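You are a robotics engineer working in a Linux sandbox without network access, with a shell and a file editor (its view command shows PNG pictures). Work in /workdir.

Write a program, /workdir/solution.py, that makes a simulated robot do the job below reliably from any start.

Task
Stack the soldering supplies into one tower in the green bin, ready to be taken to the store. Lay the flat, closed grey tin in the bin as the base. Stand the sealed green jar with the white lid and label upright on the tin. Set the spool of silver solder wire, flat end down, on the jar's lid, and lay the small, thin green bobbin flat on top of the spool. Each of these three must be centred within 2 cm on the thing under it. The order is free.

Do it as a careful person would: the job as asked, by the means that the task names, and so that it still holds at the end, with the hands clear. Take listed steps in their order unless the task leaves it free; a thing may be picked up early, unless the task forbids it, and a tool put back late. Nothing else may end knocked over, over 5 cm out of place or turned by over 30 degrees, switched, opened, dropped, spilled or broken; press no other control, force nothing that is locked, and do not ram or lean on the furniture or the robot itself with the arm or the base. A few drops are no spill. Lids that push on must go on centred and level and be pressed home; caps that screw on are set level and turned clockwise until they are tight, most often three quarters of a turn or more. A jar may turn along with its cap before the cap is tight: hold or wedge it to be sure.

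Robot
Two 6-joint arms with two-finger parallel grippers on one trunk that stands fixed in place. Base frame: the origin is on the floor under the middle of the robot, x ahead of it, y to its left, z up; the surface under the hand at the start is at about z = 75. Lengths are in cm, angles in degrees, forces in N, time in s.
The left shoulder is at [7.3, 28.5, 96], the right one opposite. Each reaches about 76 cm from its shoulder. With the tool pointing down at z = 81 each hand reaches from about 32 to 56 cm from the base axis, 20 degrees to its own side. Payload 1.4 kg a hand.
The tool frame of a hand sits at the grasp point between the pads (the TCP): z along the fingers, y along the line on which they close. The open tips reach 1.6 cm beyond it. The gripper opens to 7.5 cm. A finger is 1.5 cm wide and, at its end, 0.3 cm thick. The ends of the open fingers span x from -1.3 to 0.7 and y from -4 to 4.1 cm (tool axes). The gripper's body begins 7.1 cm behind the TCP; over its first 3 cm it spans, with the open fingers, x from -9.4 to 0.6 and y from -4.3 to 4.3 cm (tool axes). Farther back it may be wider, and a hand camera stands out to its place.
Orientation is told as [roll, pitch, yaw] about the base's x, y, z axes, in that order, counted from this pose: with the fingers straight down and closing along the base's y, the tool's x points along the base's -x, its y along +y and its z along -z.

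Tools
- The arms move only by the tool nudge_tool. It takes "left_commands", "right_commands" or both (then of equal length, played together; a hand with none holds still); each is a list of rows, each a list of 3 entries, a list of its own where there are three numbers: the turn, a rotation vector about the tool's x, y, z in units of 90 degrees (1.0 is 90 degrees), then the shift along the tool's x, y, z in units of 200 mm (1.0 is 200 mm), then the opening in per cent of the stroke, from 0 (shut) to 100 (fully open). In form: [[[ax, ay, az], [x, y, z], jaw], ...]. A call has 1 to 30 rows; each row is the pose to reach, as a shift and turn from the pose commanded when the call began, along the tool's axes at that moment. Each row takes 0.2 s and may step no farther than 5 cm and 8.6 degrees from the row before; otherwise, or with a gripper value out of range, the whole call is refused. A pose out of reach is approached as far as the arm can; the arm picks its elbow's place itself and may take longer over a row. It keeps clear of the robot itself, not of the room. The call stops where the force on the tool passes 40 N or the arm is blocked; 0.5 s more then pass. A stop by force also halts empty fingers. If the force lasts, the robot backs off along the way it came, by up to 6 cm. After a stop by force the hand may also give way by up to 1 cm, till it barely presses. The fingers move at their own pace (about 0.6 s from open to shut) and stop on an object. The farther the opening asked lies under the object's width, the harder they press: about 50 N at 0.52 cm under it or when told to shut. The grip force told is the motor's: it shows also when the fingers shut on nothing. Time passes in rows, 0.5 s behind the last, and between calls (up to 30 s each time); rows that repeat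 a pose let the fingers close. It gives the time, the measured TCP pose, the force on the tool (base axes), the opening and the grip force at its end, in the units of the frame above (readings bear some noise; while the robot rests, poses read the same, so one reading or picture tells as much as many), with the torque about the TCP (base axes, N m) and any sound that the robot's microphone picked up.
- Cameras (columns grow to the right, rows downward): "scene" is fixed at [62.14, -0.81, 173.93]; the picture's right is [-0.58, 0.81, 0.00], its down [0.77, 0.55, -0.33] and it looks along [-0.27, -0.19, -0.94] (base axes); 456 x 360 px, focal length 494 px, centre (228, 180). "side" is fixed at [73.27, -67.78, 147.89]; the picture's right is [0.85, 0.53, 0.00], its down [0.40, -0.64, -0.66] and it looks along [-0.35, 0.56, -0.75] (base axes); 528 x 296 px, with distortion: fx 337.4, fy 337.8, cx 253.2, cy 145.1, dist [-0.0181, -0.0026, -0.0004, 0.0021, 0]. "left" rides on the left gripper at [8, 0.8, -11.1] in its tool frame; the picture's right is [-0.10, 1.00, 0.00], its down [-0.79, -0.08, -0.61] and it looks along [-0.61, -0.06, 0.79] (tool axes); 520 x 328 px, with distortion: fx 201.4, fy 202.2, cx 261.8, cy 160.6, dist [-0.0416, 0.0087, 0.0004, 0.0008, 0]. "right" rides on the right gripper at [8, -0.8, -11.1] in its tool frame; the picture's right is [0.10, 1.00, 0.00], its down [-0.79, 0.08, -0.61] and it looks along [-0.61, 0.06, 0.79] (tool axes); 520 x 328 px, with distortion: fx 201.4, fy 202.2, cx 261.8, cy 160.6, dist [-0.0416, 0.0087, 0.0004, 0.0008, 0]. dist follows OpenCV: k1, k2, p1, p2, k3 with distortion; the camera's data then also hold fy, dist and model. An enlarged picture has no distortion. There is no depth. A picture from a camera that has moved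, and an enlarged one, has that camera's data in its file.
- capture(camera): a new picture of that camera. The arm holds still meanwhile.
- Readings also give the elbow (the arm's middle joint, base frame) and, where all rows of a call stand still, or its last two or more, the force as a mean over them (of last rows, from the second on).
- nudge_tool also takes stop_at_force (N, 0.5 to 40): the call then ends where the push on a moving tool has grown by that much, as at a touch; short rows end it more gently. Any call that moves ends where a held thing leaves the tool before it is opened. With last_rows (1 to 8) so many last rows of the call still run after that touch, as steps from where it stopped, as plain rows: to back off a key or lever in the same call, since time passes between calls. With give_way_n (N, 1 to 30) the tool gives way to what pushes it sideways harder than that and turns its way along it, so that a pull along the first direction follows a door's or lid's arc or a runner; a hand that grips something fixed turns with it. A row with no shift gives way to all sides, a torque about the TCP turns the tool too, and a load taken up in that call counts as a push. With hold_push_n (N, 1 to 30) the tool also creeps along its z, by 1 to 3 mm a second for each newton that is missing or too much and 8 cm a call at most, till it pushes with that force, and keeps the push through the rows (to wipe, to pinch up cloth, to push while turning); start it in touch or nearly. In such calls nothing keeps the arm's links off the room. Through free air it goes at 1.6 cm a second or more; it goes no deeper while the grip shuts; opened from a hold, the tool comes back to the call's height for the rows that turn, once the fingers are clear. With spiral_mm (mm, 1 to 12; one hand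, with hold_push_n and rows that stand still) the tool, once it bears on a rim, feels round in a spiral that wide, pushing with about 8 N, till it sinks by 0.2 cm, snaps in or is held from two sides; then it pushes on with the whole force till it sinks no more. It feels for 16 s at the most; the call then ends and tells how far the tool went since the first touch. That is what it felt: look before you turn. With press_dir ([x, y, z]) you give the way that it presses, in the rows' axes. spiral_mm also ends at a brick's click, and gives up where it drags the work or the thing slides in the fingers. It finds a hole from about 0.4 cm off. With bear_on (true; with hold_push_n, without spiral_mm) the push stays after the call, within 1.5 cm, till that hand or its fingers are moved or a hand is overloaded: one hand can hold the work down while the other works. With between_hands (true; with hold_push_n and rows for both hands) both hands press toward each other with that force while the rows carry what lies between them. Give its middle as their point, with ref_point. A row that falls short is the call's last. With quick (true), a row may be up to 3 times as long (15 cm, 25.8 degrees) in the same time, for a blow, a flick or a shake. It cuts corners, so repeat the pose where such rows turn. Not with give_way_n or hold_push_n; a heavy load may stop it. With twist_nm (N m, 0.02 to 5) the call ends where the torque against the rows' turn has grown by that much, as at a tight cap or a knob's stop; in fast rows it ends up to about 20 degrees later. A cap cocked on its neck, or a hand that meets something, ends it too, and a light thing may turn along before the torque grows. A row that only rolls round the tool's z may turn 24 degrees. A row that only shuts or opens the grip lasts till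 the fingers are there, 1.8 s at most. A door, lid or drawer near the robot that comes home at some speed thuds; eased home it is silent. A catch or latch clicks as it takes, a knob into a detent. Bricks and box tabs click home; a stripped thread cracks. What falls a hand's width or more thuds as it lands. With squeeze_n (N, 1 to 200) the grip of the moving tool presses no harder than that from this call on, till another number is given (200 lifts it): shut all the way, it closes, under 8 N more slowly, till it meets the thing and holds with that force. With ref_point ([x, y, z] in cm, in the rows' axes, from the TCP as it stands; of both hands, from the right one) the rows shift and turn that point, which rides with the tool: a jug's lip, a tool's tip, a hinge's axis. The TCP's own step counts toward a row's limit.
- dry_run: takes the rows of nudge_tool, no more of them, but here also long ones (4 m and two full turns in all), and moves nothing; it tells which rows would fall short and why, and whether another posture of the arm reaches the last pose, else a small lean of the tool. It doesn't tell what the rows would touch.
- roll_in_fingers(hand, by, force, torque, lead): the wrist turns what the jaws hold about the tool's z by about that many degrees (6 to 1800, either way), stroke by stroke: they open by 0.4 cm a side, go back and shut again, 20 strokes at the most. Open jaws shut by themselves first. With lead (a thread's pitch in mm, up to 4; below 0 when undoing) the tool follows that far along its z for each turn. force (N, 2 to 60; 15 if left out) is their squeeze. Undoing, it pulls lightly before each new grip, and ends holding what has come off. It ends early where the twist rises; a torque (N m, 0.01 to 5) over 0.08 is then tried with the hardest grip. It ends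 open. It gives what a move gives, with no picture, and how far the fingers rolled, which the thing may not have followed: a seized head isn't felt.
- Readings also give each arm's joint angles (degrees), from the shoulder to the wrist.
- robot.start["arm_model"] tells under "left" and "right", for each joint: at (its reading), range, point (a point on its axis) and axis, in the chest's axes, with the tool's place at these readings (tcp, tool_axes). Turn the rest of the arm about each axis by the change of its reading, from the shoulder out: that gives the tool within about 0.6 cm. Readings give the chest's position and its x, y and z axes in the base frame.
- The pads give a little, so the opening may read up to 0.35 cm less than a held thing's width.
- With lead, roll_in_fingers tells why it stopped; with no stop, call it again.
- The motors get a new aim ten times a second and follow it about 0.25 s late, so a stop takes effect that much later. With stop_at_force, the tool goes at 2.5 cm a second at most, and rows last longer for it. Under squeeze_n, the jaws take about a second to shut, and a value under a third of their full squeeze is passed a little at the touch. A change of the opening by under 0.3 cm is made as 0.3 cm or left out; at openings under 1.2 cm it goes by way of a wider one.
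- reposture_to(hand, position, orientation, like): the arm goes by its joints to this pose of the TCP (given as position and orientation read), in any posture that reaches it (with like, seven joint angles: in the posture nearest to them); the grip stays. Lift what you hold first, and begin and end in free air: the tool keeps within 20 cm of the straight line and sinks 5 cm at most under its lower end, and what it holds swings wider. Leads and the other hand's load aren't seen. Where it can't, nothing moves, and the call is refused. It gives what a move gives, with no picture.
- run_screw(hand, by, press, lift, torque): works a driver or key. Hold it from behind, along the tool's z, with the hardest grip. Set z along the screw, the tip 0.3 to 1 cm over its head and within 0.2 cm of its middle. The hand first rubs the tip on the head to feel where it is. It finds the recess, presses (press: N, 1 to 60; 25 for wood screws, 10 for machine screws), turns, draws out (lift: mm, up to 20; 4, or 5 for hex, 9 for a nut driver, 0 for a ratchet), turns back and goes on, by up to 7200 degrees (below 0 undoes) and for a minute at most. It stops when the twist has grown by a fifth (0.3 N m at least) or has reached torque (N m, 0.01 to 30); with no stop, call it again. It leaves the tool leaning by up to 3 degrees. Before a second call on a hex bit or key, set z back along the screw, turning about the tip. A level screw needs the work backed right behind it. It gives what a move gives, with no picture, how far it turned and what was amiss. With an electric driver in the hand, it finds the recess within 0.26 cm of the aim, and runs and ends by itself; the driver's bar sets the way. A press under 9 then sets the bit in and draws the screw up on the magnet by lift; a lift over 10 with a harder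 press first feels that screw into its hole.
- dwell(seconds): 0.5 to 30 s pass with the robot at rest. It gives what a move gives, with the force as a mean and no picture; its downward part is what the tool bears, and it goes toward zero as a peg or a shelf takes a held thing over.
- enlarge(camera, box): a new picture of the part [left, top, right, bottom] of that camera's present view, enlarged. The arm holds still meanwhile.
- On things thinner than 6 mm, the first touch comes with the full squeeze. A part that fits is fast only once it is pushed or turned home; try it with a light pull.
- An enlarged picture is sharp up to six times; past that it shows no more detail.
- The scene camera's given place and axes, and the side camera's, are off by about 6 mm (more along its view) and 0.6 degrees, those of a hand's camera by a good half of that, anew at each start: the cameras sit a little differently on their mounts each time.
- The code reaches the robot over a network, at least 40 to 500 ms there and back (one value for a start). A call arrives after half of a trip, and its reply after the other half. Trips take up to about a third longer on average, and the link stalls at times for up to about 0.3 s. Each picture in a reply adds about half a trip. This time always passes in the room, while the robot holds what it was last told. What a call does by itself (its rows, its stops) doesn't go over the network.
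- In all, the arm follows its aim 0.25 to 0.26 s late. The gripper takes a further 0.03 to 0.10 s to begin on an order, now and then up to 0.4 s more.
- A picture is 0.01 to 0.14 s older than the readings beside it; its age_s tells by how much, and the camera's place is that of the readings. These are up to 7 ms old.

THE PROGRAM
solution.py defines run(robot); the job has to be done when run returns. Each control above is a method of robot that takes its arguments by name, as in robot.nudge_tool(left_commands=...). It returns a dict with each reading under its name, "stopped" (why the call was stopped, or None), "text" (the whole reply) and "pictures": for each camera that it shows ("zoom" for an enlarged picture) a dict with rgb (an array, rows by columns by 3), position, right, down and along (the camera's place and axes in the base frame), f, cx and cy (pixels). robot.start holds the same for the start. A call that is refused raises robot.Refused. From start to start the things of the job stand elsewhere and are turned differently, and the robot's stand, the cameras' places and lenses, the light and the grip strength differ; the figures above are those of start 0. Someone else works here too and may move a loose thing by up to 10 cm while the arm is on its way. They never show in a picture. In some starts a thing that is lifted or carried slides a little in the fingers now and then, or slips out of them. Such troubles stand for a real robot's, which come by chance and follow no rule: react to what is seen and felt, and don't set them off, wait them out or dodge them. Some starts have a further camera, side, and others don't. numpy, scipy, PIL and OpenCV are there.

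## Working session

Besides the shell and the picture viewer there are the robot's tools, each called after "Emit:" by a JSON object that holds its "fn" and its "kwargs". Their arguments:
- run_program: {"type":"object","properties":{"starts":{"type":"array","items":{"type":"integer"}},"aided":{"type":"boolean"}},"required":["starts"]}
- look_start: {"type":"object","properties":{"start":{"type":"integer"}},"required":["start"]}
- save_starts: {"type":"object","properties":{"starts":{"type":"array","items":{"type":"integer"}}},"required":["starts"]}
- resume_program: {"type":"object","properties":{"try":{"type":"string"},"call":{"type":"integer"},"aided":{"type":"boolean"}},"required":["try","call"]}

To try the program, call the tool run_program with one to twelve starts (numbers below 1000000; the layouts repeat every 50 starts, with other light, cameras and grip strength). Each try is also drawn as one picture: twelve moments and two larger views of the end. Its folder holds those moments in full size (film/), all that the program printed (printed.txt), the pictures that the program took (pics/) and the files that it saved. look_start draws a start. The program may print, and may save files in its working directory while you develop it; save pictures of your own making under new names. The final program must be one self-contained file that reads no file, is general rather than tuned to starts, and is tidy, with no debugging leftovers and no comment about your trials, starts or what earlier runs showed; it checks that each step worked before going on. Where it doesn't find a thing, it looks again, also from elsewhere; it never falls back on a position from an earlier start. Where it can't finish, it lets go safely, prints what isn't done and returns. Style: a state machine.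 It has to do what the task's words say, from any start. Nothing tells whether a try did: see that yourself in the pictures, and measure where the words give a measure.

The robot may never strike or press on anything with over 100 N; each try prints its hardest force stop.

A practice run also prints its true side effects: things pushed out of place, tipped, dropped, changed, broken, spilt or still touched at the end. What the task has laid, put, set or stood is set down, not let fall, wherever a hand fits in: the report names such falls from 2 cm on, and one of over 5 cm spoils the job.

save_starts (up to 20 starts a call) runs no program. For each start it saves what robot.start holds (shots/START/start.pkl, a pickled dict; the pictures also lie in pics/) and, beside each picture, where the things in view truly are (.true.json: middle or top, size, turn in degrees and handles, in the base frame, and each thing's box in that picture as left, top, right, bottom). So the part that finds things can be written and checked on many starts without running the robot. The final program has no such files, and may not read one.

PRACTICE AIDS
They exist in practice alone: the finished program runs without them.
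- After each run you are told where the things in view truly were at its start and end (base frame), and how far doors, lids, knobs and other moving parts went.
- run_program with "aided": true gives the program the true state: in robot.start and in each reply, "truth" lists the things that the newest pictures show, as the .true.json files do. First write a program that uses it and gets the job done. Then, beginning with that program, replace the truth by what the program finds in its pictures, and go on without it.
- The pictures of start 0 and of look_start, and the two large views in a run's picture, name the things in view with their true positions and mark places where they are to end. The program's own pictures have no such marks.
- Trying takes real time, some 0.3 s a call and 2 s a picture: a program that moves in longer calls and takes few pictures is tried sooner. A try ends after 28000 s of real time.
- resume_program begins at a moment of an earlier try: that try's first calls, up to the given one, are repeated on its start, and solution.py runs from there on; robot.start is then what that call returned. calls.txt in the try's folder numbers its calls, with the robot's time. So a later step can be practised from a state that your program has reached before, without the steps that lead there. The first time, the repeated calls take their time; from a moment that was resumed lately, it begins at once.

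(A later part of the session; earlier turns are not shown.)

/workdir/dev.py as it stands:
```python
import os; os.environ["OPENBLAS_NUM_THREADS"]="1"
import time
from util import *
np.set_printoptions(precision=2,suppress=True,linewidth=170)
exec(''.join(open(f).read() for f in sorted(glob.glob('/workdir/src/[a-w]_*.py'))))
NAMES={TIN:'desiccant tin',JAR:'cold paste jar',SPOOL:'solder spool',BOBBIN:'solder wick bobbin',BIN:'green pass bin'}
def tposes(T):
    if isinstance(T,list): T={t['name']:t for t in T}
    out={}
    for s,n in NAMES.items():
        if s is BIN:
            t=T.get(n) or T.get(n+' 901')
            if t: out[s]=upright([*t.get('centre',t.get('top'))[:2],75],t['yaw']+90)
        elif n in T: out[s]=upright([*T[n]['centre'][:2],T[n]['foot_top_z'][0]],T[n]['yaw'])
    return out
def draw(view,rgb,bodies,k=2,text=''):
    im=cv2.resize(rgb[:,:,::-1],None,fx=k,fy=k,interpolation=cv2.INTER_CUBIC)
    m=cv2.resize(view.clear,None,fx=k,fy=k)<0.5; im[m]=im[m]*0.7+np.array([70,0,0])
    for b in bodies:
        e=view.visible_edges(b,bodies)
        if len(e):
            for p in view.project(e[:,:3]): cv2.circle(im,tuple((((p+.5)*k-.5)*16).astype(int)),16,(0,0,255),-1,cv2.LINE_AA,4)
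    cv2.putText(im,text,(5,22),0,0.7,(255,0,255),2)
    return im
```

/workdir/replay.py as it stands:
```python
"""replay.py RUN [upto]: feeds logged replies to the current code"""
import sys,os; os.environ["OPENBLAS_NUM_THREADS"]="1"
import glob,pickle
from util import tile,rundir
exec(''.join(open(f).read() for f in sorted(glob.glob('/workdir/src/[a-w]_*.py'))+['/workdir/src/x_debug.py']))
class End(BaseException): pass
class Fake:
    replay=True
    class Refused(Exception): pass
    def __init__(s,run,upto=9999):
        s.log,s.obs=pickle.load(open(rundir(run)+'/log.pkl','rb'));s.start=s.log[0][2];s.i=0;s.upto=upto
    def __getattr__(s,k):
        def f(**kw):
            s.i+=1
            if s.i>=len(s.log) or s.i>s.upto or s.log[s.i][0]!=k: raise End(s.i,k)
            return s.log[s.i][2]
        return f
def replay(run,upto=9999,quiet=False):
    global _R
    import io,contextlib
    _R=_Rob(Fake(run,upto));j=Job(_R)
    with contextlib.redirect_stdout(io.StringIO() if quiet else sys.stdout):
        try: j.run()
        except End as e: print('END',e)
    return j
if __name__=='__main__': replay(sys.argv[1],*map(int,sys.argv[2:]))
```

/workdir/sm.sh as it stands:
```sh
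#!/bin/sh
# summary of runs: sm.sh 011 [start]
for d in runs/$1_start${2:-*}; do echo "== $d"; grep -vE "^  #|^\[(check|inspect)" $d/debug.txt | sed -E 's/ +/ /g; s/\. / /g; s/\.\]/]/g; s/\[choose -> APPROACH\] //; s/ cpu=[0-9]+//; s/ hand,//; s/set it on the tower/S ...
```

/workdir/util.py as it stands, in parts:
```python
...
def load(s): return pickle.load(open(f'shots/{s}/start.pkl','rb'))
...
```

Emit:
{"fn": "run_program", "kwargs": {"starts": [70,76,79,82,83,85], "aided": true}}

```text
start 70: the program ran to its end; ended at 433 s after 275 calls; force stops 0; side effects: none; picture: runs/020_start70/film.png
truly, at the start (base frame, cm): desiccant tin middle [49.4, -35.4, 75.7], turned 20.0 degrees; green pass bin 901 top [60.0, -13.5, 75.4], turned -86.0 degrees; cold paste jar middle [42.0, -15.5, 78.0], turned -30.0 degrees; solder spool middle [33.3, -4.9, 77.0], turned -162.0 degrees; solder wick bobbin middle [38.8, -23.9, 75.4], turned 3.0 degrees; lid middle [42.0, -15.5, 80.6], turned -30.0 degrees; small transformer middle [55.3, 18.1, 77.7], turned -88.0 degrees; green pass bin middle [60.0, -13.5, 78.0], turned -86.0 degrees; black antistatic tray middle [55.0, 21.5, 76.2], turned -83.0 degrees; small transformer middle [54.8, 25.0, 77.7], turned -79.0 degrees
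truly, at the end (base frame, cm): desiccant tin middle [58.3, -13.4, 76.1], turned 2.0 degrees; green pass bin 901 top [60.0, -13.5, 75.4], turned -86.0 degrees; cold paste jar middle [58.2, -13.6, 79.8], turned 116.0 degrees; solder spool middle [58.5, -13.7, 85.1], turned 76.0 degrees; solder wick bobbin middle [58.3, -13.7, 87.6], turned 11.0 degrees; pin headers box middle [55.0, -75.0, 78.0], turned -60.0 degrees; small transformer middle [54.8, 25.0, 77.7], turned -79.0 degrees; black antistatic tray middle [55.0, 21.5, 76.2], turned -83.0 degrees

start 76: the program ran to its end; ended at 391 s after 243 calls; force stops 0; side effects: none; picture: runs/020_start76/film.png
truly, at the start (base frame, cm): desiccant tin middle [49.4, -11.7, 75.7], turned -40.0 degrees; green pass bin 901 top [55.0, 17.3, 75.4], turned -86.0 degrees; cold paste jar middle [37.0, 15.3, 78.0], turned -30.0 degrees; solder spool middle [36.6, 31.5, 77.0], turned 73.0 degrees; solder wick bobbin middle [37.1, -9.6, 75.4], turned -62.0 degrees; lid middle [37.0, 15.3, 80.6], turned -30.0 degrees; green pass bin middle [55.0, 17.3, 78.0], turned -86.0 degrees; small transformer middle [50.3, 48.9, 77.7], turned -88.0 degrees; black antistatic tray middle [50.0, 52.3, 76.2], turned -83.0 degrees; small transformer middle [49.8, 55.8, 77.7], turned -79.0 degrees; pin headers box middle [50.0, -65.0, 78.0], turned -60.0 degrees
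truly, at the end (base frame, cm): desiccant tin middle [55.2, 17.3, 76.1], turned 4.0 degrees; green pass bin 901 top [55.0, 17.3, 75.4], turned -86.0 degrees; cold paste jar middle [55.0, 17.5, 79.8], turned -57.0 degrees; solder spool middle [54.9, 17.6, 85.1], turned 110.0 degrees; solder wick bobbin middle [54.7, 17.7, 87.6], turned -25.0 degrees; small transformer middle [50.3, 48.9, 77.7], turned -88.0 degrees; small transformer middle [49.8, 55.8, 77.7], turned -79.0 degrees; black antistatic tray middle [50.0, 52.3, 76.2], turned -83.0 degrees; pin headers box middle [50.0, -65.0, 78.0], turned -60.0 degrees

start 79: the program ran to its end; ended at 1018 s after 555 calls; force stops 0; side effects: paste cold1 tipped; picture: runs/020_start79/film.png
truly, at the start (base frame, cm): desiccant tin middle [57.0, -19.0, 75.7], turned 26.0 degrees; green pass bin 901 top [67.2, 5.0, 75.4], turned -86.0 degrees; cold paste jar middle [49.2, 3.0, 78.0], turned -30.0 degrees; solder spool middle [50.2, 20.1, 77.0], turned -60.0 degrees; solder wick bobbin middle [39.7, -14.1, 75.4], turned -91.0 degrees; lid middle [49.2, 3.0, 80.6], turned -30.0 degrees; pin headers box middle [50.0, -70.0, 78.0], turned -60.0 degrees; green pass bin middle [67.2, 5.0, 78.0], turned -86.0 degrees; small transformer middle [62.5, 36.6, 77.7], turned -88.0 degrees
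truly, at the end (base frame, cm): desiccant tin middle [66.4, 5.3, 76.1], turned 14.0 degrees; green pass bin 901 top [65.1, 6.2, 75.4], turned -86.0 degrees; cold paste jar middle [41.0, 2.0, 78.0], turned 75.0 degrees; solder spool middle [35.7, 20.7, 77.0], turned 154.0 degrees; solder wick bobbin middle [39.7, -14.1, 75.4], turned -91.0 degrees; pin headers box middle [50.0, -70.0, 78.0], turned -60.0 degrees; small transformer middle [62.0, 43.5, 77.7], turned -79.0 degrees

start 82: the program ran to its end; ended at 426 s after 254 calls; force stops 0; side effects: none; picture: runs/020_start82/film.png
truly, at the start (base frame, cm): desiccant tin middle [48.3, 1.0, 75.7], turned -119.0 degrees; green pass bin 901 top [55.0, 20.7, 75.4], turned -86.0 degrees; cold paste jar middle [37.0, 18.7, 78.0], turned -30.0 degrees; solder spool middle [29.0, 38.4, 77.0], turned -145.0 degrees; solder wick bobbin middle [31.1, -2.2, 75.4], turned -91.0 degrees; lid middle [37.0, 18.7, 80.6], turned -30.0 degrees; green pass bin middle [55.0, 20.7, 78.0], turned -86.0 degrees; small transformer middle [50.3, 52.3, 77.7], turned -88.0 degrees; pin headers box middle [50.0, -70.0, 78.0], turned -60.0 degrees; black antistatic tray middle [50.0, 55.7, 76.2], turned -83.0 degrees; small transformer middle [49.8, 59.2, 77.7], turned -79.0 degrees
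truly, at the end (base frame, cm): desiccant tin middle [53.2, 20.7, 76.1], turned -46.0 degrees; green pass bin 901 top [55.0, 20.7, 75.4], turned -86.0 degrees; cold paste jar middle [53.1, 20.9, 79.8], turned -48.0 degrees; solder spool middle [52.9, 21.0, 85.1], turned 79.0 degrees; solder wick bobbin middle [52.8, 21.1, 87.6], turned -47.0 degrees; small transformer middle [50.3, 52.3, 77.7], turned -88.0 degrees; small transformer middle [49.8, 59.2, 77.7], turned -79.0 degrees; black antistatic tray middle [50.0, 55.7, 76.2], turned -83.0 degrees; pin headers box middle [50.0, -70.0, 78.0], turned -60.0 degrees; lid middle [53.1, 20.9, 82.4], turned -48.0 degrees; green pass bin middle [55.0, 20.7, 78.0], turned -86.0 degrees

start 83: the program ran to its end; ended at 335 s after 211 calls; force stops 0; side effects: none; picture: runs/020_start83/film.png
truly, at the start (base frame, cm): desiccant tin middle [64.3, -24.6, 75.7], turned 118.0 degrees; green pass bin 901 top [69.1, 0.0, 75.4], turned -86.0 degrees; cold paste jar middle [51.1, -2.0, 78.0], turned -30.0 degrees; solder spool middle [44.1, 19.7, 77.0], turned 148.0 degrees; solder wick bobbin middle [38.9, -12.0, 75.4], turned -97.0 degrees; lid middle [51.1, -2.0, 80.6], turned -30.0 degrees; pin headers box middle [50.0, -75.0, 78.0], turned -60.0 degrees
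truly, at the end (base frame, cm): desiccant tin middle [66.3, 0.7, 76.1], turned -173.0 degrees; green pass bin 901 top [66.4, 0.6, 75.4], turned -83.0 degrees; cold paste jar middle [66.1, 0.5, 79.8], turned -121.0 degrees; solder spool middle [65.9, 0.2, 85.1], turned 111.0 degrees; solder wick bobbin middle [65.8, 0.1, 87.6], turned -125.0 degrees; pin headers box middle [50.0, -75.0, 78.0], turned -60.0 degrees; small transformer middle [63.9, 38.5, 77.7], turned -79.0 degrees

start 85: the program ran to its end; ended at 469 s after 280 calls; force stops 0; side effects: none; picture: runs/020_start85/film.png
truly, at the start (base frame, cm): desiccant tin middle [71.4, -20.8, 75.7], turned -137.0 degrees; green pass bin 901 top [76.6, 0.0, 75.4], turned -86.0 degrees; cold paste jar middle [58.6, -2.0, 78.0], turned -30.0 degrees; solder spool middle [60.4, 14.2, 77.0], turned -178.0 degrees; solder wick bobbin middle [56.0, -18.8, 75.4], turned 100.0 degrees; lid middle [58.6, -2.0, 80.6], turned -30.0 degrees
truly, at the end (base frame, cm): desiccant tin middle [74.2, -1.1, 76.1], turned -177.0 degrees; cold paste jar middle [74.2, -1.1, 79.8], turned -44.0 degrees; solder spool middle [74.3, -1.3, 85.1], turned -37.0 degrees; solder wick bobbin middle [73.7, -1.5, 87.6], turned 114.0 degrees; pin headers box middle [55.0, -75.0, 78.0], turned -60.0 degrees
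```

```bash
cd /workdir && for s in 70 76 79 82 83 85; do W=170 ./sm.sh 020 $s | sed -n '1p;/LAID/,$p' | grep -v "survey ->"; done
```

```text
== runs/020_start70
LAID 98 [('toppled jar', array([36.21, 26.99, 75 ]), np.float64(-32.15071707816003)), ('toppled spool', array([35.69, 4.02, 75 ]), np.float64(-166.45543228466573))]
right toppled spool: stand it up
t=174 cost 11.2 take [36 4 78 13 52 0] leave [ 36 -4 78 115 -38 0]
left toppled jar: RELAY t=213 cost 21.0 take [36 26 78 58 15 0] leave [ 37 8 78 -84 15 0]
left toppled jar: stand it up
t=256 cost 13.6 take [36 8 78 7 52 0] leave [ 37 16 78 -104 -38 0]
right tin: STACK t=295 cost 2.9 take [ 48 -35 77 22 25 0] leave [ 58 -13 77 2 25 0]
right jar: STACK t=333 cost 0.1 take [37 15 78 55 25 0] leave [ 58 -13 80 17 25 0]
right spool: STACK t=369 cost 0.4 take [36 -4 78 39 30 0] leave [ 58 -13 86 16 30 0]
right bobbin: STACK t=400 cost 0.4 take [ 38 -23 77 10 30 0] leave [ 58 -13 89 17 30 0]
The tower stands in the bin.
== runs/020_start76
LAID 80 [('toppled jar', array([ 40.97, -24.17, 75 ]), np.float64(-95.49426394980377)), ('toppled spool', array([35.15, 19.68, 75 ]), np.float64(-76.44974024475071))]
left toppled spool: stand it up
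t=153 cost 10.3 take [ 35 20 78 -77 -38 0] leave [ 36 16 78 -27 52 0]
right toppled jar: stand it up
t=191 cost 11.7 take [ 41 -24 78 -95 -38 0] leave [ 45 -24 78 8 52 0]
left tin: STACK t=232 cost 4.1 take [ 50 -11 77 -39 34 0] leave [55 17 77 5 34 0]
left jar: STACK t=270 cost 5.2 take [ 45 -24 78 -41 50 0] leave [ 56 18 80 -61 50 0]
 TEXT ft joints allow a turn about the tool's z of: [70.0, -170.0] / chest position: [-0.01, 0.02, 95.99] / chest axes: [[1.0, 0.0, 0.0], [0.0, 1.0, 0.0], [0.0, 0.0, 1.0]
SET_DOWN: the left arm stopped in row 6 (left hand): the held thing left the tool; the commanded pose is now the measured one
left spool: STACK t=324 cost 0.1 take [ 36 16 78 -27 25 0] leave [ 55 17 86 -16 25 0]
left bobbin: STACK t=355 cost 0.0 take [ 38 -9 77 -53 20 0] leave [ 55 18 89 -16 20 0]
The tower stands in the bin.
== runs/020_start79
LAID 98 [('toppled jar', array([39.95, 2.22, 75 ]), np.float64(167.19480909103953)), ('toppled spool', array([42.47, 16.07, 75 ]), np.float64(-46.49886650320953))]
left toppled jar: stand it up
t=194 cost 10.9 take [ 40 2 78 -12 52 0] leave [ 36 4 78 -114 -38 0]
GRASP: the toppled jar is not under the hand
left toppled spool: RELAY t=224 cost 15.1 take [42 16 78 44 15 0] leave [ 42 20 78 -60 15 0]
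left toppled spool: stand it up
t=263 cost 10.3 take [42 20 78 31 52 0] leave [ 34 20 78 27 -38 0]
left bin: SLIDE t=302 cost 2.0 take [58 11 81 4 36 0] leave [46 14 81 4 36 0]
right tin: STACK t=334 cost 7.5 take [ 56 -20 77 27 38 0] leave [52 7 77 15 38 0]
left jar: STACK t=379 cost 0.9 take [ 36 8 78 -33 20 0] leave [53 8 80 -9 20 0]
APPROACH: the jar is not where it was expected
left toppled jar: stand it up
t=402 cost 11.0 take [ 40 2 78 -13 52 0] leave [ 31 8 78 -98 -38 0]
GRASP: the toppled jar is not under the hand
left toppled jar: stand it up
t=429 cost 11.0 take [ 40 2 78 -13 52 0] leave [ 31 8 78 -99 -38 0]
GRASP: the toppled jar is not under the hand
left toppled jar: stand it up
t=457 cost 10.9 take [ 40 2 78 -13 52 0] leave [ 31 8 78 -100 -38 0]
GRASP: the toppled jar is not under the hand
left toppled jar: stand it up
t=484 cost 10.9 take [ 40 2 78 -14 52 0] leave [ 31 8 78 -100 -38 0]
GRASP: the toppled jar is not under the hand
left toppled jar: stand it up
t=511 cost 10.9 take [ 40 2 78 -14 52 0] leave [ 31 8 78 -101 -38 0]
GRASP: the toppled jar is not under the hand
left toppled jar: stand it up
t=539 cost 11.0 take [ 40 2 78 -14 52 0] leave [ 31 8 78 -101 -38 0]
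GRASP: the toppled jar is not under the hand
left toppled jar: stand it up
t=566 cost 11.0 take [ 40 2 78 -14 52 0] leave [ 31 8 78 -101 -38 0]
GRASP: the toppled jar is not under the hand
left toppled jar: stand it up
t=594 cost 10.9 take [ 40 2 78 -14 52 0] leave [ 31 8 78 -102 -38 0]
GRASP: the toppled jar is not under the hand
left toppled jar: stand it up
t=622 cost 11.0 take [ 40 2 78 -14 52 0] leave [ 31 8 78 -102 -38 0]
GRASP: the toppled jar is not under the hand
left toppled jar: stand it up
t=649 cost 11.0 take [ 40 2 78 -14 52 0] leave [ 31 8 78 -102 -38 0]
GRASP: the toppled jar is not under the hand
left toppled jar: stand it up
t=676 cost 11.0 take [ 40 2 78 -14 52 0] leave [ 31 8 78 -102 -38 0]
GRASP: the toppled jar is not under the hand
left toppled jar: stand it up
t=704 cost 11.0 take [ 40 2 78 -14 52 0] leave [ 31 8 78 -103 -38 0]
GRASP: the toppled jar is not under the hand
left toppled jar: stand it up
t=732 cost 11.0 take [ 40 2 78 -14 52 0] leave [ 31 8 78 -103 -38 0]
GRASP: the toppled jar is not under the hand
left toppled jar: stand it up
t=760 cost 11.0 take [ 40 2 78 -14 52 0] leave [ 31 8 78 -103 -38 0]
GRASP: the toppled jar is not under the hand
left toppled jar: stand it up
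t=787 cost 11.0 take [ 40 2 78 -14 52 0] leave [ 31 8 78 -103 -38 0]
GRASP: the toppled jar is not under the hand
left toppled jar: stand it up
t=815 cost 10.9 take [ 40 2 78 -15 52 0] leave [ 31 8 78 -103 -38 0]
GRASP: the toppled jar is not under the hand
left toppled jar: stand it up
t=843 cost 11.0 take [ 40 2 78 -15 52 0] leave [ 31 8 78 -103 -38 0]
GRASP: the toppled jar is not under the hand
left toppled jar: stand it up
t=871 cost 10.9 take [ 40 2 78 -15 52 0] leave [ 31 8 78 -104 -38 0]
GRASP: the toppled jar is not under the hand
left toppled jar: stand it up
t=899 cost 11.0 take [ 40 2 78 -15 52 0] leave [ 31 8 78 -104 -38 0]
GRASP: the toppled jar is not under the hand
left toppled jar: stand it up
t=926 cost 10.9 take [ 40 2 78 -15 52 0] leave [ 31 8 78 -104 -38 0]
GRASP: the toppled jar is not under the hand
left toppled jar: stand it up
t=954 cost 10.9 take [ 40 2 78 -15 52 0] leave [ 31 8 78 -104 -38 0]
GRASP: the toppled jar is not under the hand
left bin: SLIDE t=982 cost 2.6 take [47 15 81 3 32 0] leave [57 12 81 3 32 0]
Not done: the jar is not in its place in the tower.
Not done: the spool is not in its place in the tower.
Not done: the bobbin is not in its place in the tower.
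== runs/020_start82
LAID 67 [('toppled jar', array([37.25, 16.14, 75 ]), np.float64(-77.87587968860257))]
left toppled jar: stand it up
t=136 cost 10.7 take [ 37 17 78 -79 -38 0] leave [ 36 12 78 -32 52 0]
left toppled spool: stand it up
t=180 cost 11.8 take [ 43 -12 78 -61 52 0] leave [ 40 -12 78 -157 -38 0]
SET_DOWN: the spool came to rest +1.1 cm from the height expected
SET_DOWN: the spool came to rest +1.1 cm from the height expected
SET_DOWN: the spool came to rest +1.0 cm from the height expected
 TEXT ft joints allow a turn about the tool's z of: [30.0, -40.0] / chest position: [0.02, 0.01, 96.0] / chest axes: [[1.0, 0.0, 0.0], [0.0, 1.0, 0.0], [0.0, 0.0, 1.0]] /
SET_DOWN: the left arm stopped in row 4 (left hand): the held thing left the tool; the commanded pose is now the measured one
left tin: STACK t=277 cost 4.0 take [ 49 2 77 -118 20 0] leave [ 53 22 77 -45 20 0]
left jar: STACK t=316 cost 0.0 take [ 36 12 78 -31 20 0] leave [ 53 21 80 -10 20 0]
left spool: STACK t=353 cost 0.2 take [ 39 -11 78 -37 20 0] leave [53 22 86 -9 20 0]
left bobbin: STACK t=388 cost 0.0 take [ 31 -2 77 -52 20 0] leave [53 22 89 -9 20 0]
The tower stands in the bin.
== runs/020_start83
LAID 21 []
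right toppled jar: stand it up
t=54 cost 12.2 take [43 -9 78 34 44 0] leave [ 44 -12 78 -64 -46 0]
GRASP: the toppled jar is not under the hand
right toppled jar: stand it up
t=76 cost 12.2 take [42 -9 78 35 44 0] leave [ 44 -12 78 -65 -46 0]
left bin: SLIDE t=114 cost 6.4 take [63 6 80 3 48 0] leave [51 3 80 3 48 0]
right tin: RAKE t=148 cost 9.6 take [ 65 -20 77 -65 0 52] leave [ 59 -28 77 -65 0 52]
right tin: STACK t=177 cost 5.6 take [ 59 -32 77 -52 41 0] leave [57 -4 77 4 41 0]
[approach -> CHOOSE] t=180
right tin: STACK t=180 cost 6.5 take [ 59 -32 77 -61 44 0] leave [57 -4 77 4 44 0]
right jar: STACK t=211 cost 0.8 take [ 44 -12 78 25 34 0] leave [57 -4 80 27 34 0]
right spool: STACK t=244 cost 1.9 take [44 19 78 52 41 0] leave [57 -4 86 12 41 0]
right bobbin: STACK t=275 cost 1.0 take [ 33 -19 77 38 34 0] leave [57 -4 89 27 34 0]
right bin: SLIDE t=305 cost 3.8 take [ 52 -12 81 4 44 0] leave [62 -9 81 4 44 0]
The tower stands in the bin.
== runs/020_start85
LAID 83 [('toppled jar', array([39.69, -3.64, 75 ]), np.float64(-52.61420134870687)), ('toppled spool', array([36.41, 7.78, 75 ]), np.float64(-166.16038429951757))]
left toppled spool: stand it up
t=164 cost 11.1 take [36 8 78 13 52 0] leave [ 36 12 78 26 -38 0]
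right toppled jar: stand it up
t=203 cost 11.3 take [ 39 -3 78 -53 -38 0] leave [41 -0 78 41 52 0]
right bin: SLIDE t=246 cost 8.2 take [70 -8 80 3 56 0] leave [ 55 -11 80 3 56 0]
 TEXT / right hand out of reach, approached as far as the arm can: row 1 (row 1: the arm can't take that pose from this posture; short by 0.0 cm and 3.0 degrees) / right 
right tin: RAKE t=277 cost 13.2 take [ 71 -25 77 -62 0 52] leave [ 68 -23 77 -62 0 52]
right tin: STACK t=301 cost 9.1 take [ 69 -19 77 27 47 0] leave [61 -3 77 2 47 0]
right jar: STACK t=339 cost 1.7 take [41 -0 78 39 38 0] leave [61 -4 80 9 38 0]
right spool: STACK t=374 cost 1.8 take [36 12 78 54 41 0] leave [61 -4 86 25 41 0]
right bobbin: STACK t=408 cost 1.8 take [ 55 -18 77 13 41 0] leave [61 -4 89 25 41 0]
right bin: SLIDE t=438 cost 6.5 take [ 55 -11 80 1 52 0] leave [68 -8 80 1 52 0]
The tower stands in the bin.
```

```bash
cd /workdir && sed -n '/LAID/,$p' runs/020_start79/debug.txt | sed -n 1,26p | cut -c1-190 | sed -E 's/ +/ /g'; echo; sed -n '/left jar: set/,$p;/left hand, jar: set/,$p' runs/020_start76/debug.txt | sed -n 9,30p | cut -c1-210| sed -E 's/ +/ /g'; echo;  sed -n '/toppled spool: stand/,$p' runs/020_start82/debug.txt | sed -n 2,40p | cut -c1-210| sed -E 's/ +/ /g'; cat show.py
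```

```text
LAID 98 [('toppled jar', array([39.95, 2.22, 75. ]), np.float64(167.19480909103953)), ('toppled spool', array([42.47, 16.07, 75. ]), np.float64(-46.49886650320953))]
 #100 jaws 7.5 -> 7.47 F0.0 z89.03
 #101 l to(1) [42.1 15.8 91. 43.3 14.4 0.2] err [-0. 0. -0.] 0.0 lead [ 0.2 -0. 0.7] [-0.2 -0.9 0.2]
 #102 jaws 7.5 -> 7.47 F0.1 z91.03
 #103 look [0. 0. 0.] [0.2 0.1 0.1] bin m0.98 s1.0 e-0.8,-0.4 | tra m0.90 s0.7 | SPO m0.97 s1.0 e-1.0,-0.2
 #104 l to(1) [26. 50. 95. 35. 5. 0.] err [-0.1 -0.1 -0.1] 0.4 lead [ 0.1 0.1 -0.1] [-0.3 0.1 -0.3]
 #106 look [-0. 0.3 0.1] [-0.5 -0.2 -0.4] bin m0.95 s0.7 | tin m0.96 s1.0 e-0.9,-0.7 | bob m0.90 s1.0 e-0.9,-0.5 | tra m0.95 s0.8 | SPO m0.57 s1.0 e-1.0,-0.6 | JAR m0.86 s1.0 e-1.0,-0.5
 #106 look [-0.3 -0.2 -0.1] [-0.1 0.2 -0. ] bin m0.80 s0.5 | tin m0.98 s1.0 e-1.0,-0.7 | bob m0.97 s1.0 e-0.9,-0.5 | tra? m0.00 s0.1 | SPO? m0.31 s1.0 e-1.0,-0.6 | JAR m0.85 s1.0 e-1.0,-0.
[survey -> CHOOSE] t=194 cpu=9 front 24.0 bin[66.4 4.6 75. ] tin[ 56.1 -19.8 75. ] bob[ 38.5 -14.7 75. ] tra[61.9 38.8 75. ] SPO[42.3 16.2 75. ] JAR[40.1 2.3 75. ] mounts [[7.45, 0.71, -
left hand, toppled jar: stand it up
[choose -> APPROACH] t=194 cpu=12 cost 10.9 take [ 40. 2. 78. -12. 52. 0.] leave [ 36. 4. 78. -114. -38. 0.]
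 #107 l to(1) [ 39. 3. 86.7 -12.2 52. 0. ] err [-0.1 -0. 0.1] 0.4 lead [ 0.3 -0.2 -0.2] [ 0. -0.6 -0.3]
 #108 look [-0.6 0.4 -0.4] [-0.1 0. -0.7] bin m0.97 s0.9 e-0.9,-0.6 | tin m0.73 s1.0 e-0.6,-0.7 | bob m0.96 s1.0 e-1.2,-0.6 | tra m0.87 s0.4 | SPO m0.77 s0.6 e-0.9,-0.3 | JAR? m0.14 s0.9
 #109 l to(1) [ 35.3 5.9 92.3 -37.3 8. 0. ] err [ 0. -0.1 0. ] 0.2 lead [ 0. 0.1 -0.3] [-0. 0.7 -0.2]
 #110 look [ 0.2 -0. 0.5] [ 0.4 -0.2 0.7] bin m0.97 s0.4 e-0.8,-0.6 | tin m0.90 s1.0 e-0.8,-0.7 | bob m0.96 s0.4 e-1.1,-0.6 | tra m1.00 s0.3 | SPO m0.77 s1.0 e-0.9,-0.3 | JAR m0.81 s1.0 
 #111 l to(1) [ 39.6 2.4 84.7 -12.8 52. 0. ] err [-0.1 0.1 -0.1] 0.3 lead [-0.2 0.1 -0.7] [0.3 0.4 0.1]
 #112 l to(1) [ 39.6 2.4 83.4 -12.8 52. 0. ] err [-0. -0. -0.] 0.3 lead [-0.2 0.1 -0.7] [ 0. 0.4 -0.1]
 #113 look [-0. 0.1 -0.5] [ 0.2 0.2 -1.3] bin m0.89 s0.8 e-0.8,-0.7 | tin m0.71 s1.0 e-0.6,-0.6 | bob m0.96 s1.0 e-1.2,-0.5 | tra m0.94 s0.4 | SPO m0.72 s0.5 e-0.9,-0.4 | JAR? m0.48 s1.0
GRASP: the toppled jar is not under the hand
 #115 jaws 7.5 -> 7.47 F0.0 z82.82
 #116 l to(1) [ 39.6 2.5 84.8 -13.9 51.7 0.4] err [0.1 0. 0.2] 0.2 lead [ 0.2 -0.3 0.5] [-0.6 -0.4 -0.2]
 #117 jaws 7.5 -> 7.47 F0.1 z85.06
 #118 look [-0. -0.1 -0. ] [ 0. -0.1 -0.1] bin m0.99 s0.8 e-0.8,-0.7 | tin m0.76 s1.0 e-0.5,-0.6 | bob m0.97 s1.0 e-1.1,-0.5 | tra m0.95 s0.4 | SPO m0.82 s0.4 e-0.8,-0.4 | jar m0.79 s0.6 
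 #119 l to(1) [26. 50. 95. 35. 5. 0.] err [ 0.1 -0.1 0.1] 0.3 lead [-0.1 0.3 -0.2] [-0.3 0.3 -0.2]
 #121 look [0.1 0.3 0.1] [-0.4 -0.3 -0.3] bin m0.95 s0.7 | tin m0.97 s1.0 e-0.7,-0.5 | bob m0.90 s1.0 e-0.7,-0.4 | tra m0.93 s0.8 | SPO m0.56 s1.0 e-0.9,-0.5 | jar? m0.35 s1.0 e-4.4,+5.3
 #121 look [-0.2 -0.1 0. ] [-0.1 0.3 0. ] bin m0.89 s0.5 | tin m0.98 s1.0 e-0.8,-0.6 | bob m0.97 s1.0 e-0.7,-0.4 | tra? m0.00 s0.1 | SPO? m0.32 s1.0 e-0.9,-0.5 | jar? m0.20 s1.0 e-4.4,+5

 #167 l to(1) [ 44.7 -24.3 78.8 -41.1 50. 0. ] err [-0.1 -0.1 0.3] 0.2 lead [-0.2 0. -0.8] [ 0.2 0.2 -0.1]
 #168 l to(1) [ 44.7 -24.3 78.2 -41.1 50. 0. ] err [ 0. -0.2 0.3] 0.8 lead [-0.2 0.2 -1.2] [ 0.9 0.6 -0.1]
 #169 jaws 0.0 -> 6.12 F32.6 z78.41
 #170 l to(1) [ 44.8 -24.4 81.4 -41. 50.6 -0. ] err [ 0.3 -0.3 -0.9] 0.2 lead [ 1.2 -2.2 7.6] [-8.8 -5.1 0.3]
 #171 l to(2) [ 54.9 17.8 86.4 -60.7 50.6 0. ] err [ 0.4 0.1 -0.1] 1.3 lead [ 1.8 -0.7 3.1] [-2.3 -5.6 -2.2]
 #172 look [0.3 0.1 0.6] [-0.5 -1.2 -0. ] bin m0.91 s0.6 e+0.8,+0.1 | bob m0.95 s1.0 e+0.8,-0.2 | tin m0.97 s0.7 e+0.8,+0.1 | HELD m0.94 tilt2 e+0.8,-0.1,+0.1 tt2
 #173 l to(1) [ 55.9 17.5 86.4 -60.7 49.8 0. ] err [0.4 0.2 0.1] 1.3 lead [ 1.7 -1. 2.9] [-1.6 -5.2 -1.6]
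 #174 l to(1) [ 55.9 17.5 84.9 -60.7 49.8 0. ] err [ 0.3 -0.2 0.4] 0.3 lead [ 1.5 -0.8 2.4] [-1.9 -5. -1.5]
 #175 look [0. 0.1 0. ] [-0.1 -0.2 0. ] bin m0.85 s0.6 e+0.8,+0.1 | bob m0.91 s1.0 e+0.8,-0.2 | tin m0.94 s0.9 e+0.7,-0.1 | HELD m0.97 tilt4 e+0.7,-0.3,-0.1 tt6
 #176 l to(1) [ 56. 17.3 84.8 -60.7 51.4 0. ] err [ 0.2 0.1 -0.1] 1.0 lead [ 1.3 -0.9 2.5] [-2.8 -4.6 -1.6]
 TEXT ft joints allow a turn about the tool's z of: [70.0, -170.0] / chest position: [-0.01, 0.02, 95.99] / chest axes: [[1.0, 0.0, 0.0], [0.0, 1.0, 0.0], [0.0, 0.0, 1.0]] / stopped in row 6 (left hand): the 
SET_DOWN: the left arm stopped in row 6 (left hand): the held thing left the tool; the commanded pose is now the measured one
 #179 l to(1) [ 56.3 16.9 84.8 -61.6 53.2 0.6] err [ 0.6 -0. -0.1] 0.9 lead [ 1.9 -0.7 4.5] [-2.1 -7. -1.3]
 #180 look [-0.1 -0. -0.1] [ 0.1 0.3 -0.1] bin m0.89 s0.6 e+0.9,+0.0 | bob m0.88 s0.6 e+0.9,-0.2 | tin m0.79 s0.7 e+0.7,+0.0 | HELD m0.75 tilt19 e+0.4,+0.7,+1.1 tt1
 #181 l to(1) [ 55.9 16.7 87.9 -48.7 35. 0. ] err [0.7 0. 0.4] 1.7 lead [ 1.4 -0.8 2.3] [-1.6 -4. -0.3]
 #182 look [0.1 0. 0.2] [ 0. -0.3 -0. ] bin m0.91 s0.4 e+0.8,-0.0 | bob m0.80 s1.0 e+0.8,-0.2 | tin m0.98 s0.6 e+0.8,+0.0 | HELD m0.92 tilt15 e+0.7,-0.1,-0.1 tt17
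 #183 l to(1) [ 56.2 17.4 88.9 -36.7 49.5 0. ] err [ 0.5 0.1 -0.1] 1.0 lead [ 1.9 -0.5 4.5] [-2.3 -7.8 -0.4]
 #184 l to(1) [ 56.2 17.4 87.4 -36.7 49.5 0. ] err [0.1 0.2 0.6] 0.7 lead [ 1.8 -0.7 3.9] [-2.5 -7.1 -0.7]
 #185 look [-0.2 -0.3 -0.2] [ 0.1 0.2 -0. ] bin m0.95 s0.4 e+0.8,+0.0 | tin m1.00 s0.5 e+0.9,+0.1 | HELD m0.90 tilt2 e+1.0,+0.3,+0.4 tt3
 #186 l to(1) [ 56.3 17.4 87. -36.7 49.3 0. ] err [-0. -0.1 0.8] 1.0 lead [ 1.9 -0.6 3.1] [-2. -6.2 -0.7]
 #187 l to(1) [ 56.3 17.4 84.2 -36.7 49.3 0. ] err [ 0.1 -0.1 0.3] 0.6 lead [ 1.8 -0.5 2.8] [-1.7 -5.7 -0.7]
 #188 l to(1) [ 56.3 17.4 83. -36.7 49.3 0. ] err [-0.2 -0.1 0.1] 0.3 lead [ 2. -0.4 2.7] [-1.6 -6. -0.7]

[choose -> APPROACH] t=180 cpu=14 cost 11.8 take [ 43. -12. 78. -61. 52. 0.] leave [ 40. -12. 78. -157. -38. 0.]
 #99 l to(1) [ 42.7 -11.5 86.4 -61.4 52. 0. ] err [-0. -0.1 0. ] 0.3 lead [ 0. -0.3 -0.2] [ 0. -0.3 -0.4]
 #100 look [ 0.4 -0. -0.6] [ 0.5 -0.1 0.1] SPO m0.88 s0.8 e+0.8,+0.1
 #101 l to(1) [ 43.3 -12.2 84.4 -61.9 52. 0. ] err [-0.1 0. -0.1] 0.4 lead [ 0. -0.4 -0.1] [-0.5 -0.4 -0.5]
 #102 l to(1) [ 43.3 -12.2 83.1 -61.9 52. 0. ] err [ 0.4 -0.4 0.7] 1.2 lead [-0.3 -0.1 -0.8] [ 0.4 0.4 -0.3]
 #103 look [-0. -0. -0.] [0. 0. 0.] SPO m0.82 s0.9 e+0.8,+0.1
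 #104 l to(1) [ 43.3 -12.2 82.7 -61.9 52. 0. ] err [-0.1 -0.2 0.1] 0.4 lead [-0.3 0.1 -0.9] [ 0.6 0.7 -0.3]
 #105 l to(1) [ 43.3 -12.2 78.4 -61.9 52. 0. ] err [-0.1 -0.1 -0.2] 0.3 lead [-0.2 0.2 -0.7] [ 0.5 0.5 -0.4]
 #106 l to(1) [ 43.3 -12.2 77.8 -61.9 52. 0. ] err [-0.1 0. -0. ] 0.2 lead [-0.2 0.2 -0.7] [ 0.4 0.4 -0.5]
 #107 jaws 0.0 -> 5.80 F37.4 z77.82
 #108 l to(1) [ 43.3 -12.2 80.8 -61.9 52. -0.1] err [ 0.2 0. -0.2] 0.2 lead [ 1. -1.3 3.3] [-4. -3.6 -0.4]
 #109 l to(3) [ 39. -11.2 84.8 -157.3 -38. 0. ] err [ 0.2 -0.2 0.1] 0.9 lead [ 0.4 -0.3 1.1] [ 0.4 -2.8 -0.5]
 #110 look [-0.1 0.1 -0. ] [-0.7 0.2 0.4] bin? m1.00 s0.1 e+0.2,+0.7 | tin m0.89 s0.9 e+0.5,+0.5 | bob m0.95 s0.5 e+0.4,+0.3 | jar m0.92 s0.9 e+0.3,+0.4 | HELD m0.58 tilt1 e+0.8,+0.4,+0.4 tt1
 #111 l to(1) [ 39.7 -11.9 80.1 -157.3 -38. 0. ] err [ 0.1 -0.2 0. ] 0.7 lead [ 0.7 -0.1 1.2] [ 0.2 -2.7 -0. ]
 #112 l to(1) [ 39.7 -11.9 78.6 -157.3 -38. 0. ] err [ 0.1 -0.2 0.4] 0.6 lead [0.6 0.1 0.8] [ 0.7 -2.8 0.1]
 #113 look [-0. -0. -0.] [-0. 0. -0.] tin m0.91 s0.5 e+0.5,+0.5 | bob m0.97 s0.9 e+0.5,+0.2 | jar m0.83 s0.3 e+0.3,+0.5 | HELD m0.60 tilt1 e+0.8,+0.4,+0.3 tt0
 #114 l to(1) [ 39.7 -11.9 78.1 -157.3 -38. 0. ] err [ 0.2 -0.1 0.6] 1.1 lead [0.4 0.1 0.2] [ 0.5 -1.7 0.1]
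 #115 l to(1) [ 39.7 -11.9 77.5 -157.3 -38. 0. ] err [ 0.3 -0. 1.1] 1.5 lead [ 0.1 0.1 -0.9] [ 0. -0.4 0.3]
 #117 down [ 0.23 -0.13 1.27] [-0.3 -3.1 0.5]
SET_DOWN: the spool came to rest +1.1 cm from the height expected
 #119 l to(1) [ 39.9 -12.1 80.4 -157.7 -41.1 0.5] err [ 0. 0.4 -0.4] 1.2 lead [ 0.6 -0.8 2.6] [-2.5 -2.2 0.2]
 #120 look [-0. -0. -0.1] [-0.1 0. 0. ] bin? m1.00 s0.1 e+0.2,+0.7 | tin m0.94 s0.8 e+0.6,+0.6 | bob m0.97 s0.8 e+0.5,+0.2 | jar m0.86 s0.4 e+0.3,+0.5 | HELD m0.30 tilt4 e+0.9,+0.4,+1.6 tt1
 #121 l to(1) [ 39.1 -11.2 84.8 -157.3 -38. 0. ] err [ 0. 0.2 -0.3] 0.7 lead [ 0.5 -0.2 2.1] [-1.3 -2. 0.2]
 #122 look [-0. -0. 0.] [ 0.1 0. -0.1] bin m1.00 s0.2 e+0.2,+0.7 | tin m0.86 s1.0 e+0.6,+0.6 | bob m0.96 s0.4 e+0.5,+0.3 | jar m0.91 s1.0 e+0.3,+0.5 | HELD m0.31 tilt1 e+0.9,+0.5,+1.5 tt3
 #123 l to(1) [ 39.7 -11.9 80.1 -157.3 -38. 0. ] err [ 0. -0.1 0.3] 0.5 lead [ 0.7 -0.3 0.7] [-0.6 -1.7 0.1]
 #124 l to(1) [ 39.7 -11.9 78.6 -157.3 -38. 0. ] err [ 0.2 -0.2 0.3] 0.9 lead [ 0.5 -0.1 0.4] [ 0.3 -1.5 0.2]
 #125 look [0. 0.1 0. ] [ 0.1 -0.1 -0. ] tin m0.91 s0.6 e+0.5,+0.5 | bob m0.96 s0.9 e+0.5,+0.2 | jar m0.82 s0.3 e+0.3,+0.5 | HELD m0.32 tilt1 e+0.8,+0.3,+1.5 tt4
 #126 l to(1) [ 39.7 -11.9 78.1 -157.3 -38. 0. ] err [ 0.3 -0.1 0.7] 0.7 lead [ 0.2 0. -0.2] [ 0.3 -0.8 0.1]
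 #127 l to(1) [ 39.7 -11.9 77.5 -157.3 -38. 0. ] err [ 0.3 -0.2 1.1] 1.6 lead [-0.1 0.2 -1.3] [0.4 0.8 0.1]
 #129 down [ 0.2 -0.26 1.24] [-1. -3.7 0.4]
SET_DOWN: the spool came to rest +1.1 cm from the height expected
 #131 l to(1) [ 39.9 -12.2 80.4 -158.3 -41.7 0.4] err [ 0.1 0.3 -0.3] 0.9 lead [ 0.6 -0.6 2.4] [-2.1 -2.2 0.4]
 #132 look [-0. -0. -0.1] [-0.1 0.1 0. ] bin? m1.00 s0.1 e+0.2,+0.7 | tin m0.89 s0.8 e+0.6,+0.6 | bob m0.95 s0.8 e+0.5,+0.3 | jar m0.86 s0.4 e+0.3,+0.5 | HELD m0.31 tilt4 e+0.9,+0.4,+1.7 tt1
 #133 l to(1) [ 39.1 -11.2 84.8 -157.3 -38. 0. ] err [-0. 0.4 -0.4] 1.1 lead [ 0.6 -0.4 2.2] [-1.9 -2.4 0.5]
 #134 look [-0. -0.1 0.1] [ 0.1 0. -0.1] bin m1.00 s0.2 e+0.1,+0.7 | tin m0.89 s1.0 e+0.6,+0.6 | bob m0.96 s0.3 e+0.5,+0.3 | jar m0.93 s1.0 e+0.3,+0.5 | HELD m0.31 tilt1 e+1.0,+0.5,+1.5 tt4
 #135 l to(1) [ 39.7 -11.9 80.1 -157.3 -38. 0. ] err [ 0.1 -0.2 0.3] 0.6 lead [ 0.6 -0.2 0.7] [-0.6 -1.8 0.1]
 #136 l to(1) [ 39.7 -11.9 78.6 -157.3 -38. 0. ] err [ 0.1 -0.2 0.3] 0.8 lead [0.4 0. 0.4] [ 0.2 -1.8 -0.2]
 #137 look [0.1 0.1 0. ] [ 0. -0.1 -0.1] tin m0.88 s0.6 e+0.6,+0.5 | bob m0.94 s0.9 e+0.5,+0.2 | jar m0.83 s0.3 e+0.3,+0.5 | HELD m0.30 tilt1 e+0.8,+0.2,+1.4 tt5
 #138 l to(1) [ 39.7 -11.9 78.1 -157.3 -38. 0. ] err [ 0.2 -0. 0.7] 0.9 lead [ 0.2 0.1 -0.3] [ 0.7 -1.1 -0.2]
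"""show.py RUN call...: draws what was fitted; CROP=x0,y0,x1,y1 K=zoom"""
from dev import *
import sys
log,obs=pickle.load(open(rundir(sys.argv[1])+'/log.pkl','rb'))
S={s.name:s for s in globals().values() if isinstance(s,Shape) and hasattr(s,'name')}
ims=[];K=float(os.environ.get('K',1.5 if len(sys.argv)<7 else 1.1))
for n in map(int,sys.argv[2:]):
    pic=list(log[n][2]['pictures'].values())[0];v=View(pic);B=[]
    for o in obs:
        if o[0]==n:
            v.pose=o[1];v.clear=np.unpackbits(o[2])[:v.clear.size].reshape(v.clear.shape).astype(np.float32);B=[Body(S[a],p) for a,p,c in o[3]]
    im=draw(v,pic['rgb'],B,K)
    if 'CROP' in os.environ: x0,y0,x1,y1=(np.array(eval(os.environ['CROP']))*K).astype(int);im=im[y0:y1,x0:x1].copy()
    cv2.putText(im,str(n),(5,22),0,0.7,(255,0,255),2);ims.append(im)
cv2.imwrite('pics/a.png',tile(ims,int(os.environ.get('N',1 if len(ims)==1 else 2 if len(ims)<5 else 3))))
```

```bash
cd /workdir && sed -i 's/^S={s.name:s for s in .*$/S={s.name:s for s in [*LOOSE,BIN,TRAY]}/' show.py rshow.py && K=1.3 python3 show.py 20/79 108 113 118 110 && cp pics/a.png pics/b.png && K=1.3 python3 show.py 20/82 113 120; sed -n '/left hand, jar: set/,$p' runs/020_start76/debug.txt | sed -n 31,38p | cut -c1-210| sed -E 's/ +/ /g'; python3 - <<'EOF'
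import pickle
log,_=pickle.load(open('/workdir/runs/020_start76/log.pkl','rb'))
for i in range(174,192):
    k,kw,o=log[i];print(i,k,o.get('left_position'),o.get('left_width'),o.get('left_finger_force'),o.get('left_wrist_force'),o['stopped'],[(t['centre'],t['tilt']) for t in o.get('truth') or [] if 'jar' in t['name']])
EOF
```

```text
 #190 down [-0.33 -0.11 -0.06] [-0.2 -0.1 -1. ]
 #191 jaws 7.5 -> 7.48 F0.1 z82.64
 #192 l to(1) [ 55.9 17.4 88.7 -36.8 49. -1. ] err [ 0.1 0.2 -0. ] 0.4 lead [0.2 0. 0.9] [-0.1 -0.8 0.2]
 #193 l to(1) [ 54.9 17.9 89.7 -60.7 30. 0. ] err [-0. 0.1 0. ] 0.1 lead [ 0. -0.2 -0.4] [ 0.5 0.5 -0.3]
 #194 look [0.4 0.2 0.4] [ 0.3 -0. 0.1] bin m0.93 s0.7 e+0.7,+0.0 | bob m0.75 s1.0 e+0.8,-0.1 | spo? m0.00 s0.1 e+0.7,-0.1 | tin m0.96 s0.4 e+0.7,-0.0 | jar m0.87 s1.0 e+0.7,-0.1
[check -> CHOOSE] t=324 cpu=19 tin[55.9 17.3 75.4] jar[55.7 17.4 76.8]
left hand, spool: set it on the tower
[choose -> APPROACH] t=324 cpu=19 cost 0.1 take [ 36. 16. 78. -27. 25. 0.] leave [ 55. 17. 86. -16. 25. 0.]
174 nudge_tool [56.34, 16.48, 86.3] 5.9 29.9 [-2.3, 0.6, -3.5] None [([55.5, 17.7, 84.6], 6)]
175 capture None None None None None [([55.5, 17.7, 84.6], 6)]
176 nudge_tool [56.32, 16.44, 85.77] 5.87 28.8 [2.7, 0.4, -3.2] None [([55.4, 17.6, 84.0], 6)]
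177 nudge_tool [56.49, 15.88, 83.81] 5.08 31.3 [1.2, -0.3, 0.0] stopped in row 6 (left hand): the held thing left the tool; the commanded pose is now the measured one [([55.6, 16.8, 79.8], 0)]
178 dwell [56.49, 15.88, 83.81] 5.08 32.2 [-0.2, -0.1, -0.2] None [([55.6, 16.8, 79.8], 0)]
179 nudge_tool [57.05, 15.87, 85.72] 5.08 31.9 [0.8, 0.2, -8.8] None [([56.2, 16.8, 81.4], 1)]
180 capture None None None None None [([56.2, 16.8, 81.4], 1)]
181 nudge_tool [56.8, 15.75, 89.44] 5.08 32.0 [0.8, 0.2, -4.5] None [([55.3, 17.4, 85.5], 17)]
182 capture None None None None None [([55.3, 17.4, 85.5], 17)]
183 nudge_tool [56.64, 16.66, 90.17] 5.08 31.2 [7.0, -1.5, -5.7] None [([55.6, 17.2, 85.5], 3)]
184 nudge_tool [56.23, 16.74, 89.34] 5.08 32.4 [3.4, -0.1, -4.0] None [([55.2, 17.3, 84.7], 3)]
185 capture None None None None None [([55.2, 17.3, 84.7], 3)]
186 nudge_tool [56.31, 16.8, 89.37] 5.08 31.7 [-1.1, -0.8, -4.1] None [([55.3, 17.3, 84.8], 3)]
187 nudge_tool [56.45, 16.74, 86.1] 5.08 31.8 [1.0, -0.2, -2.3] None [([55.4, 17.4, 81.6], 3)]
188 nudge_tool [56.22, 16.82, 84.69] 5.08 31.7 [0.1, 0.3, -2.4] None [([55.1, 17.4, 80.2], 4)]
189 nudge_tool [56.06, 16.83, 84.12] 5.08 32.3 [-3.5, 1.0, 6.4] None [([55.1, 17.5, 79.9], 4)]
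190 nudge_tool [56.07, 16.77, 84.19] 5.08 31.7 [-3.3, 0.7, 0.9] None [([55.1, 17.4, 79.9], 4)]
191 nudge_tool [56.0, 16.85, 84.14] 7.48 0.1 [-2.1, 0.4, 1.2] None [([55.0, 17.5, 79.8], 0)]
```

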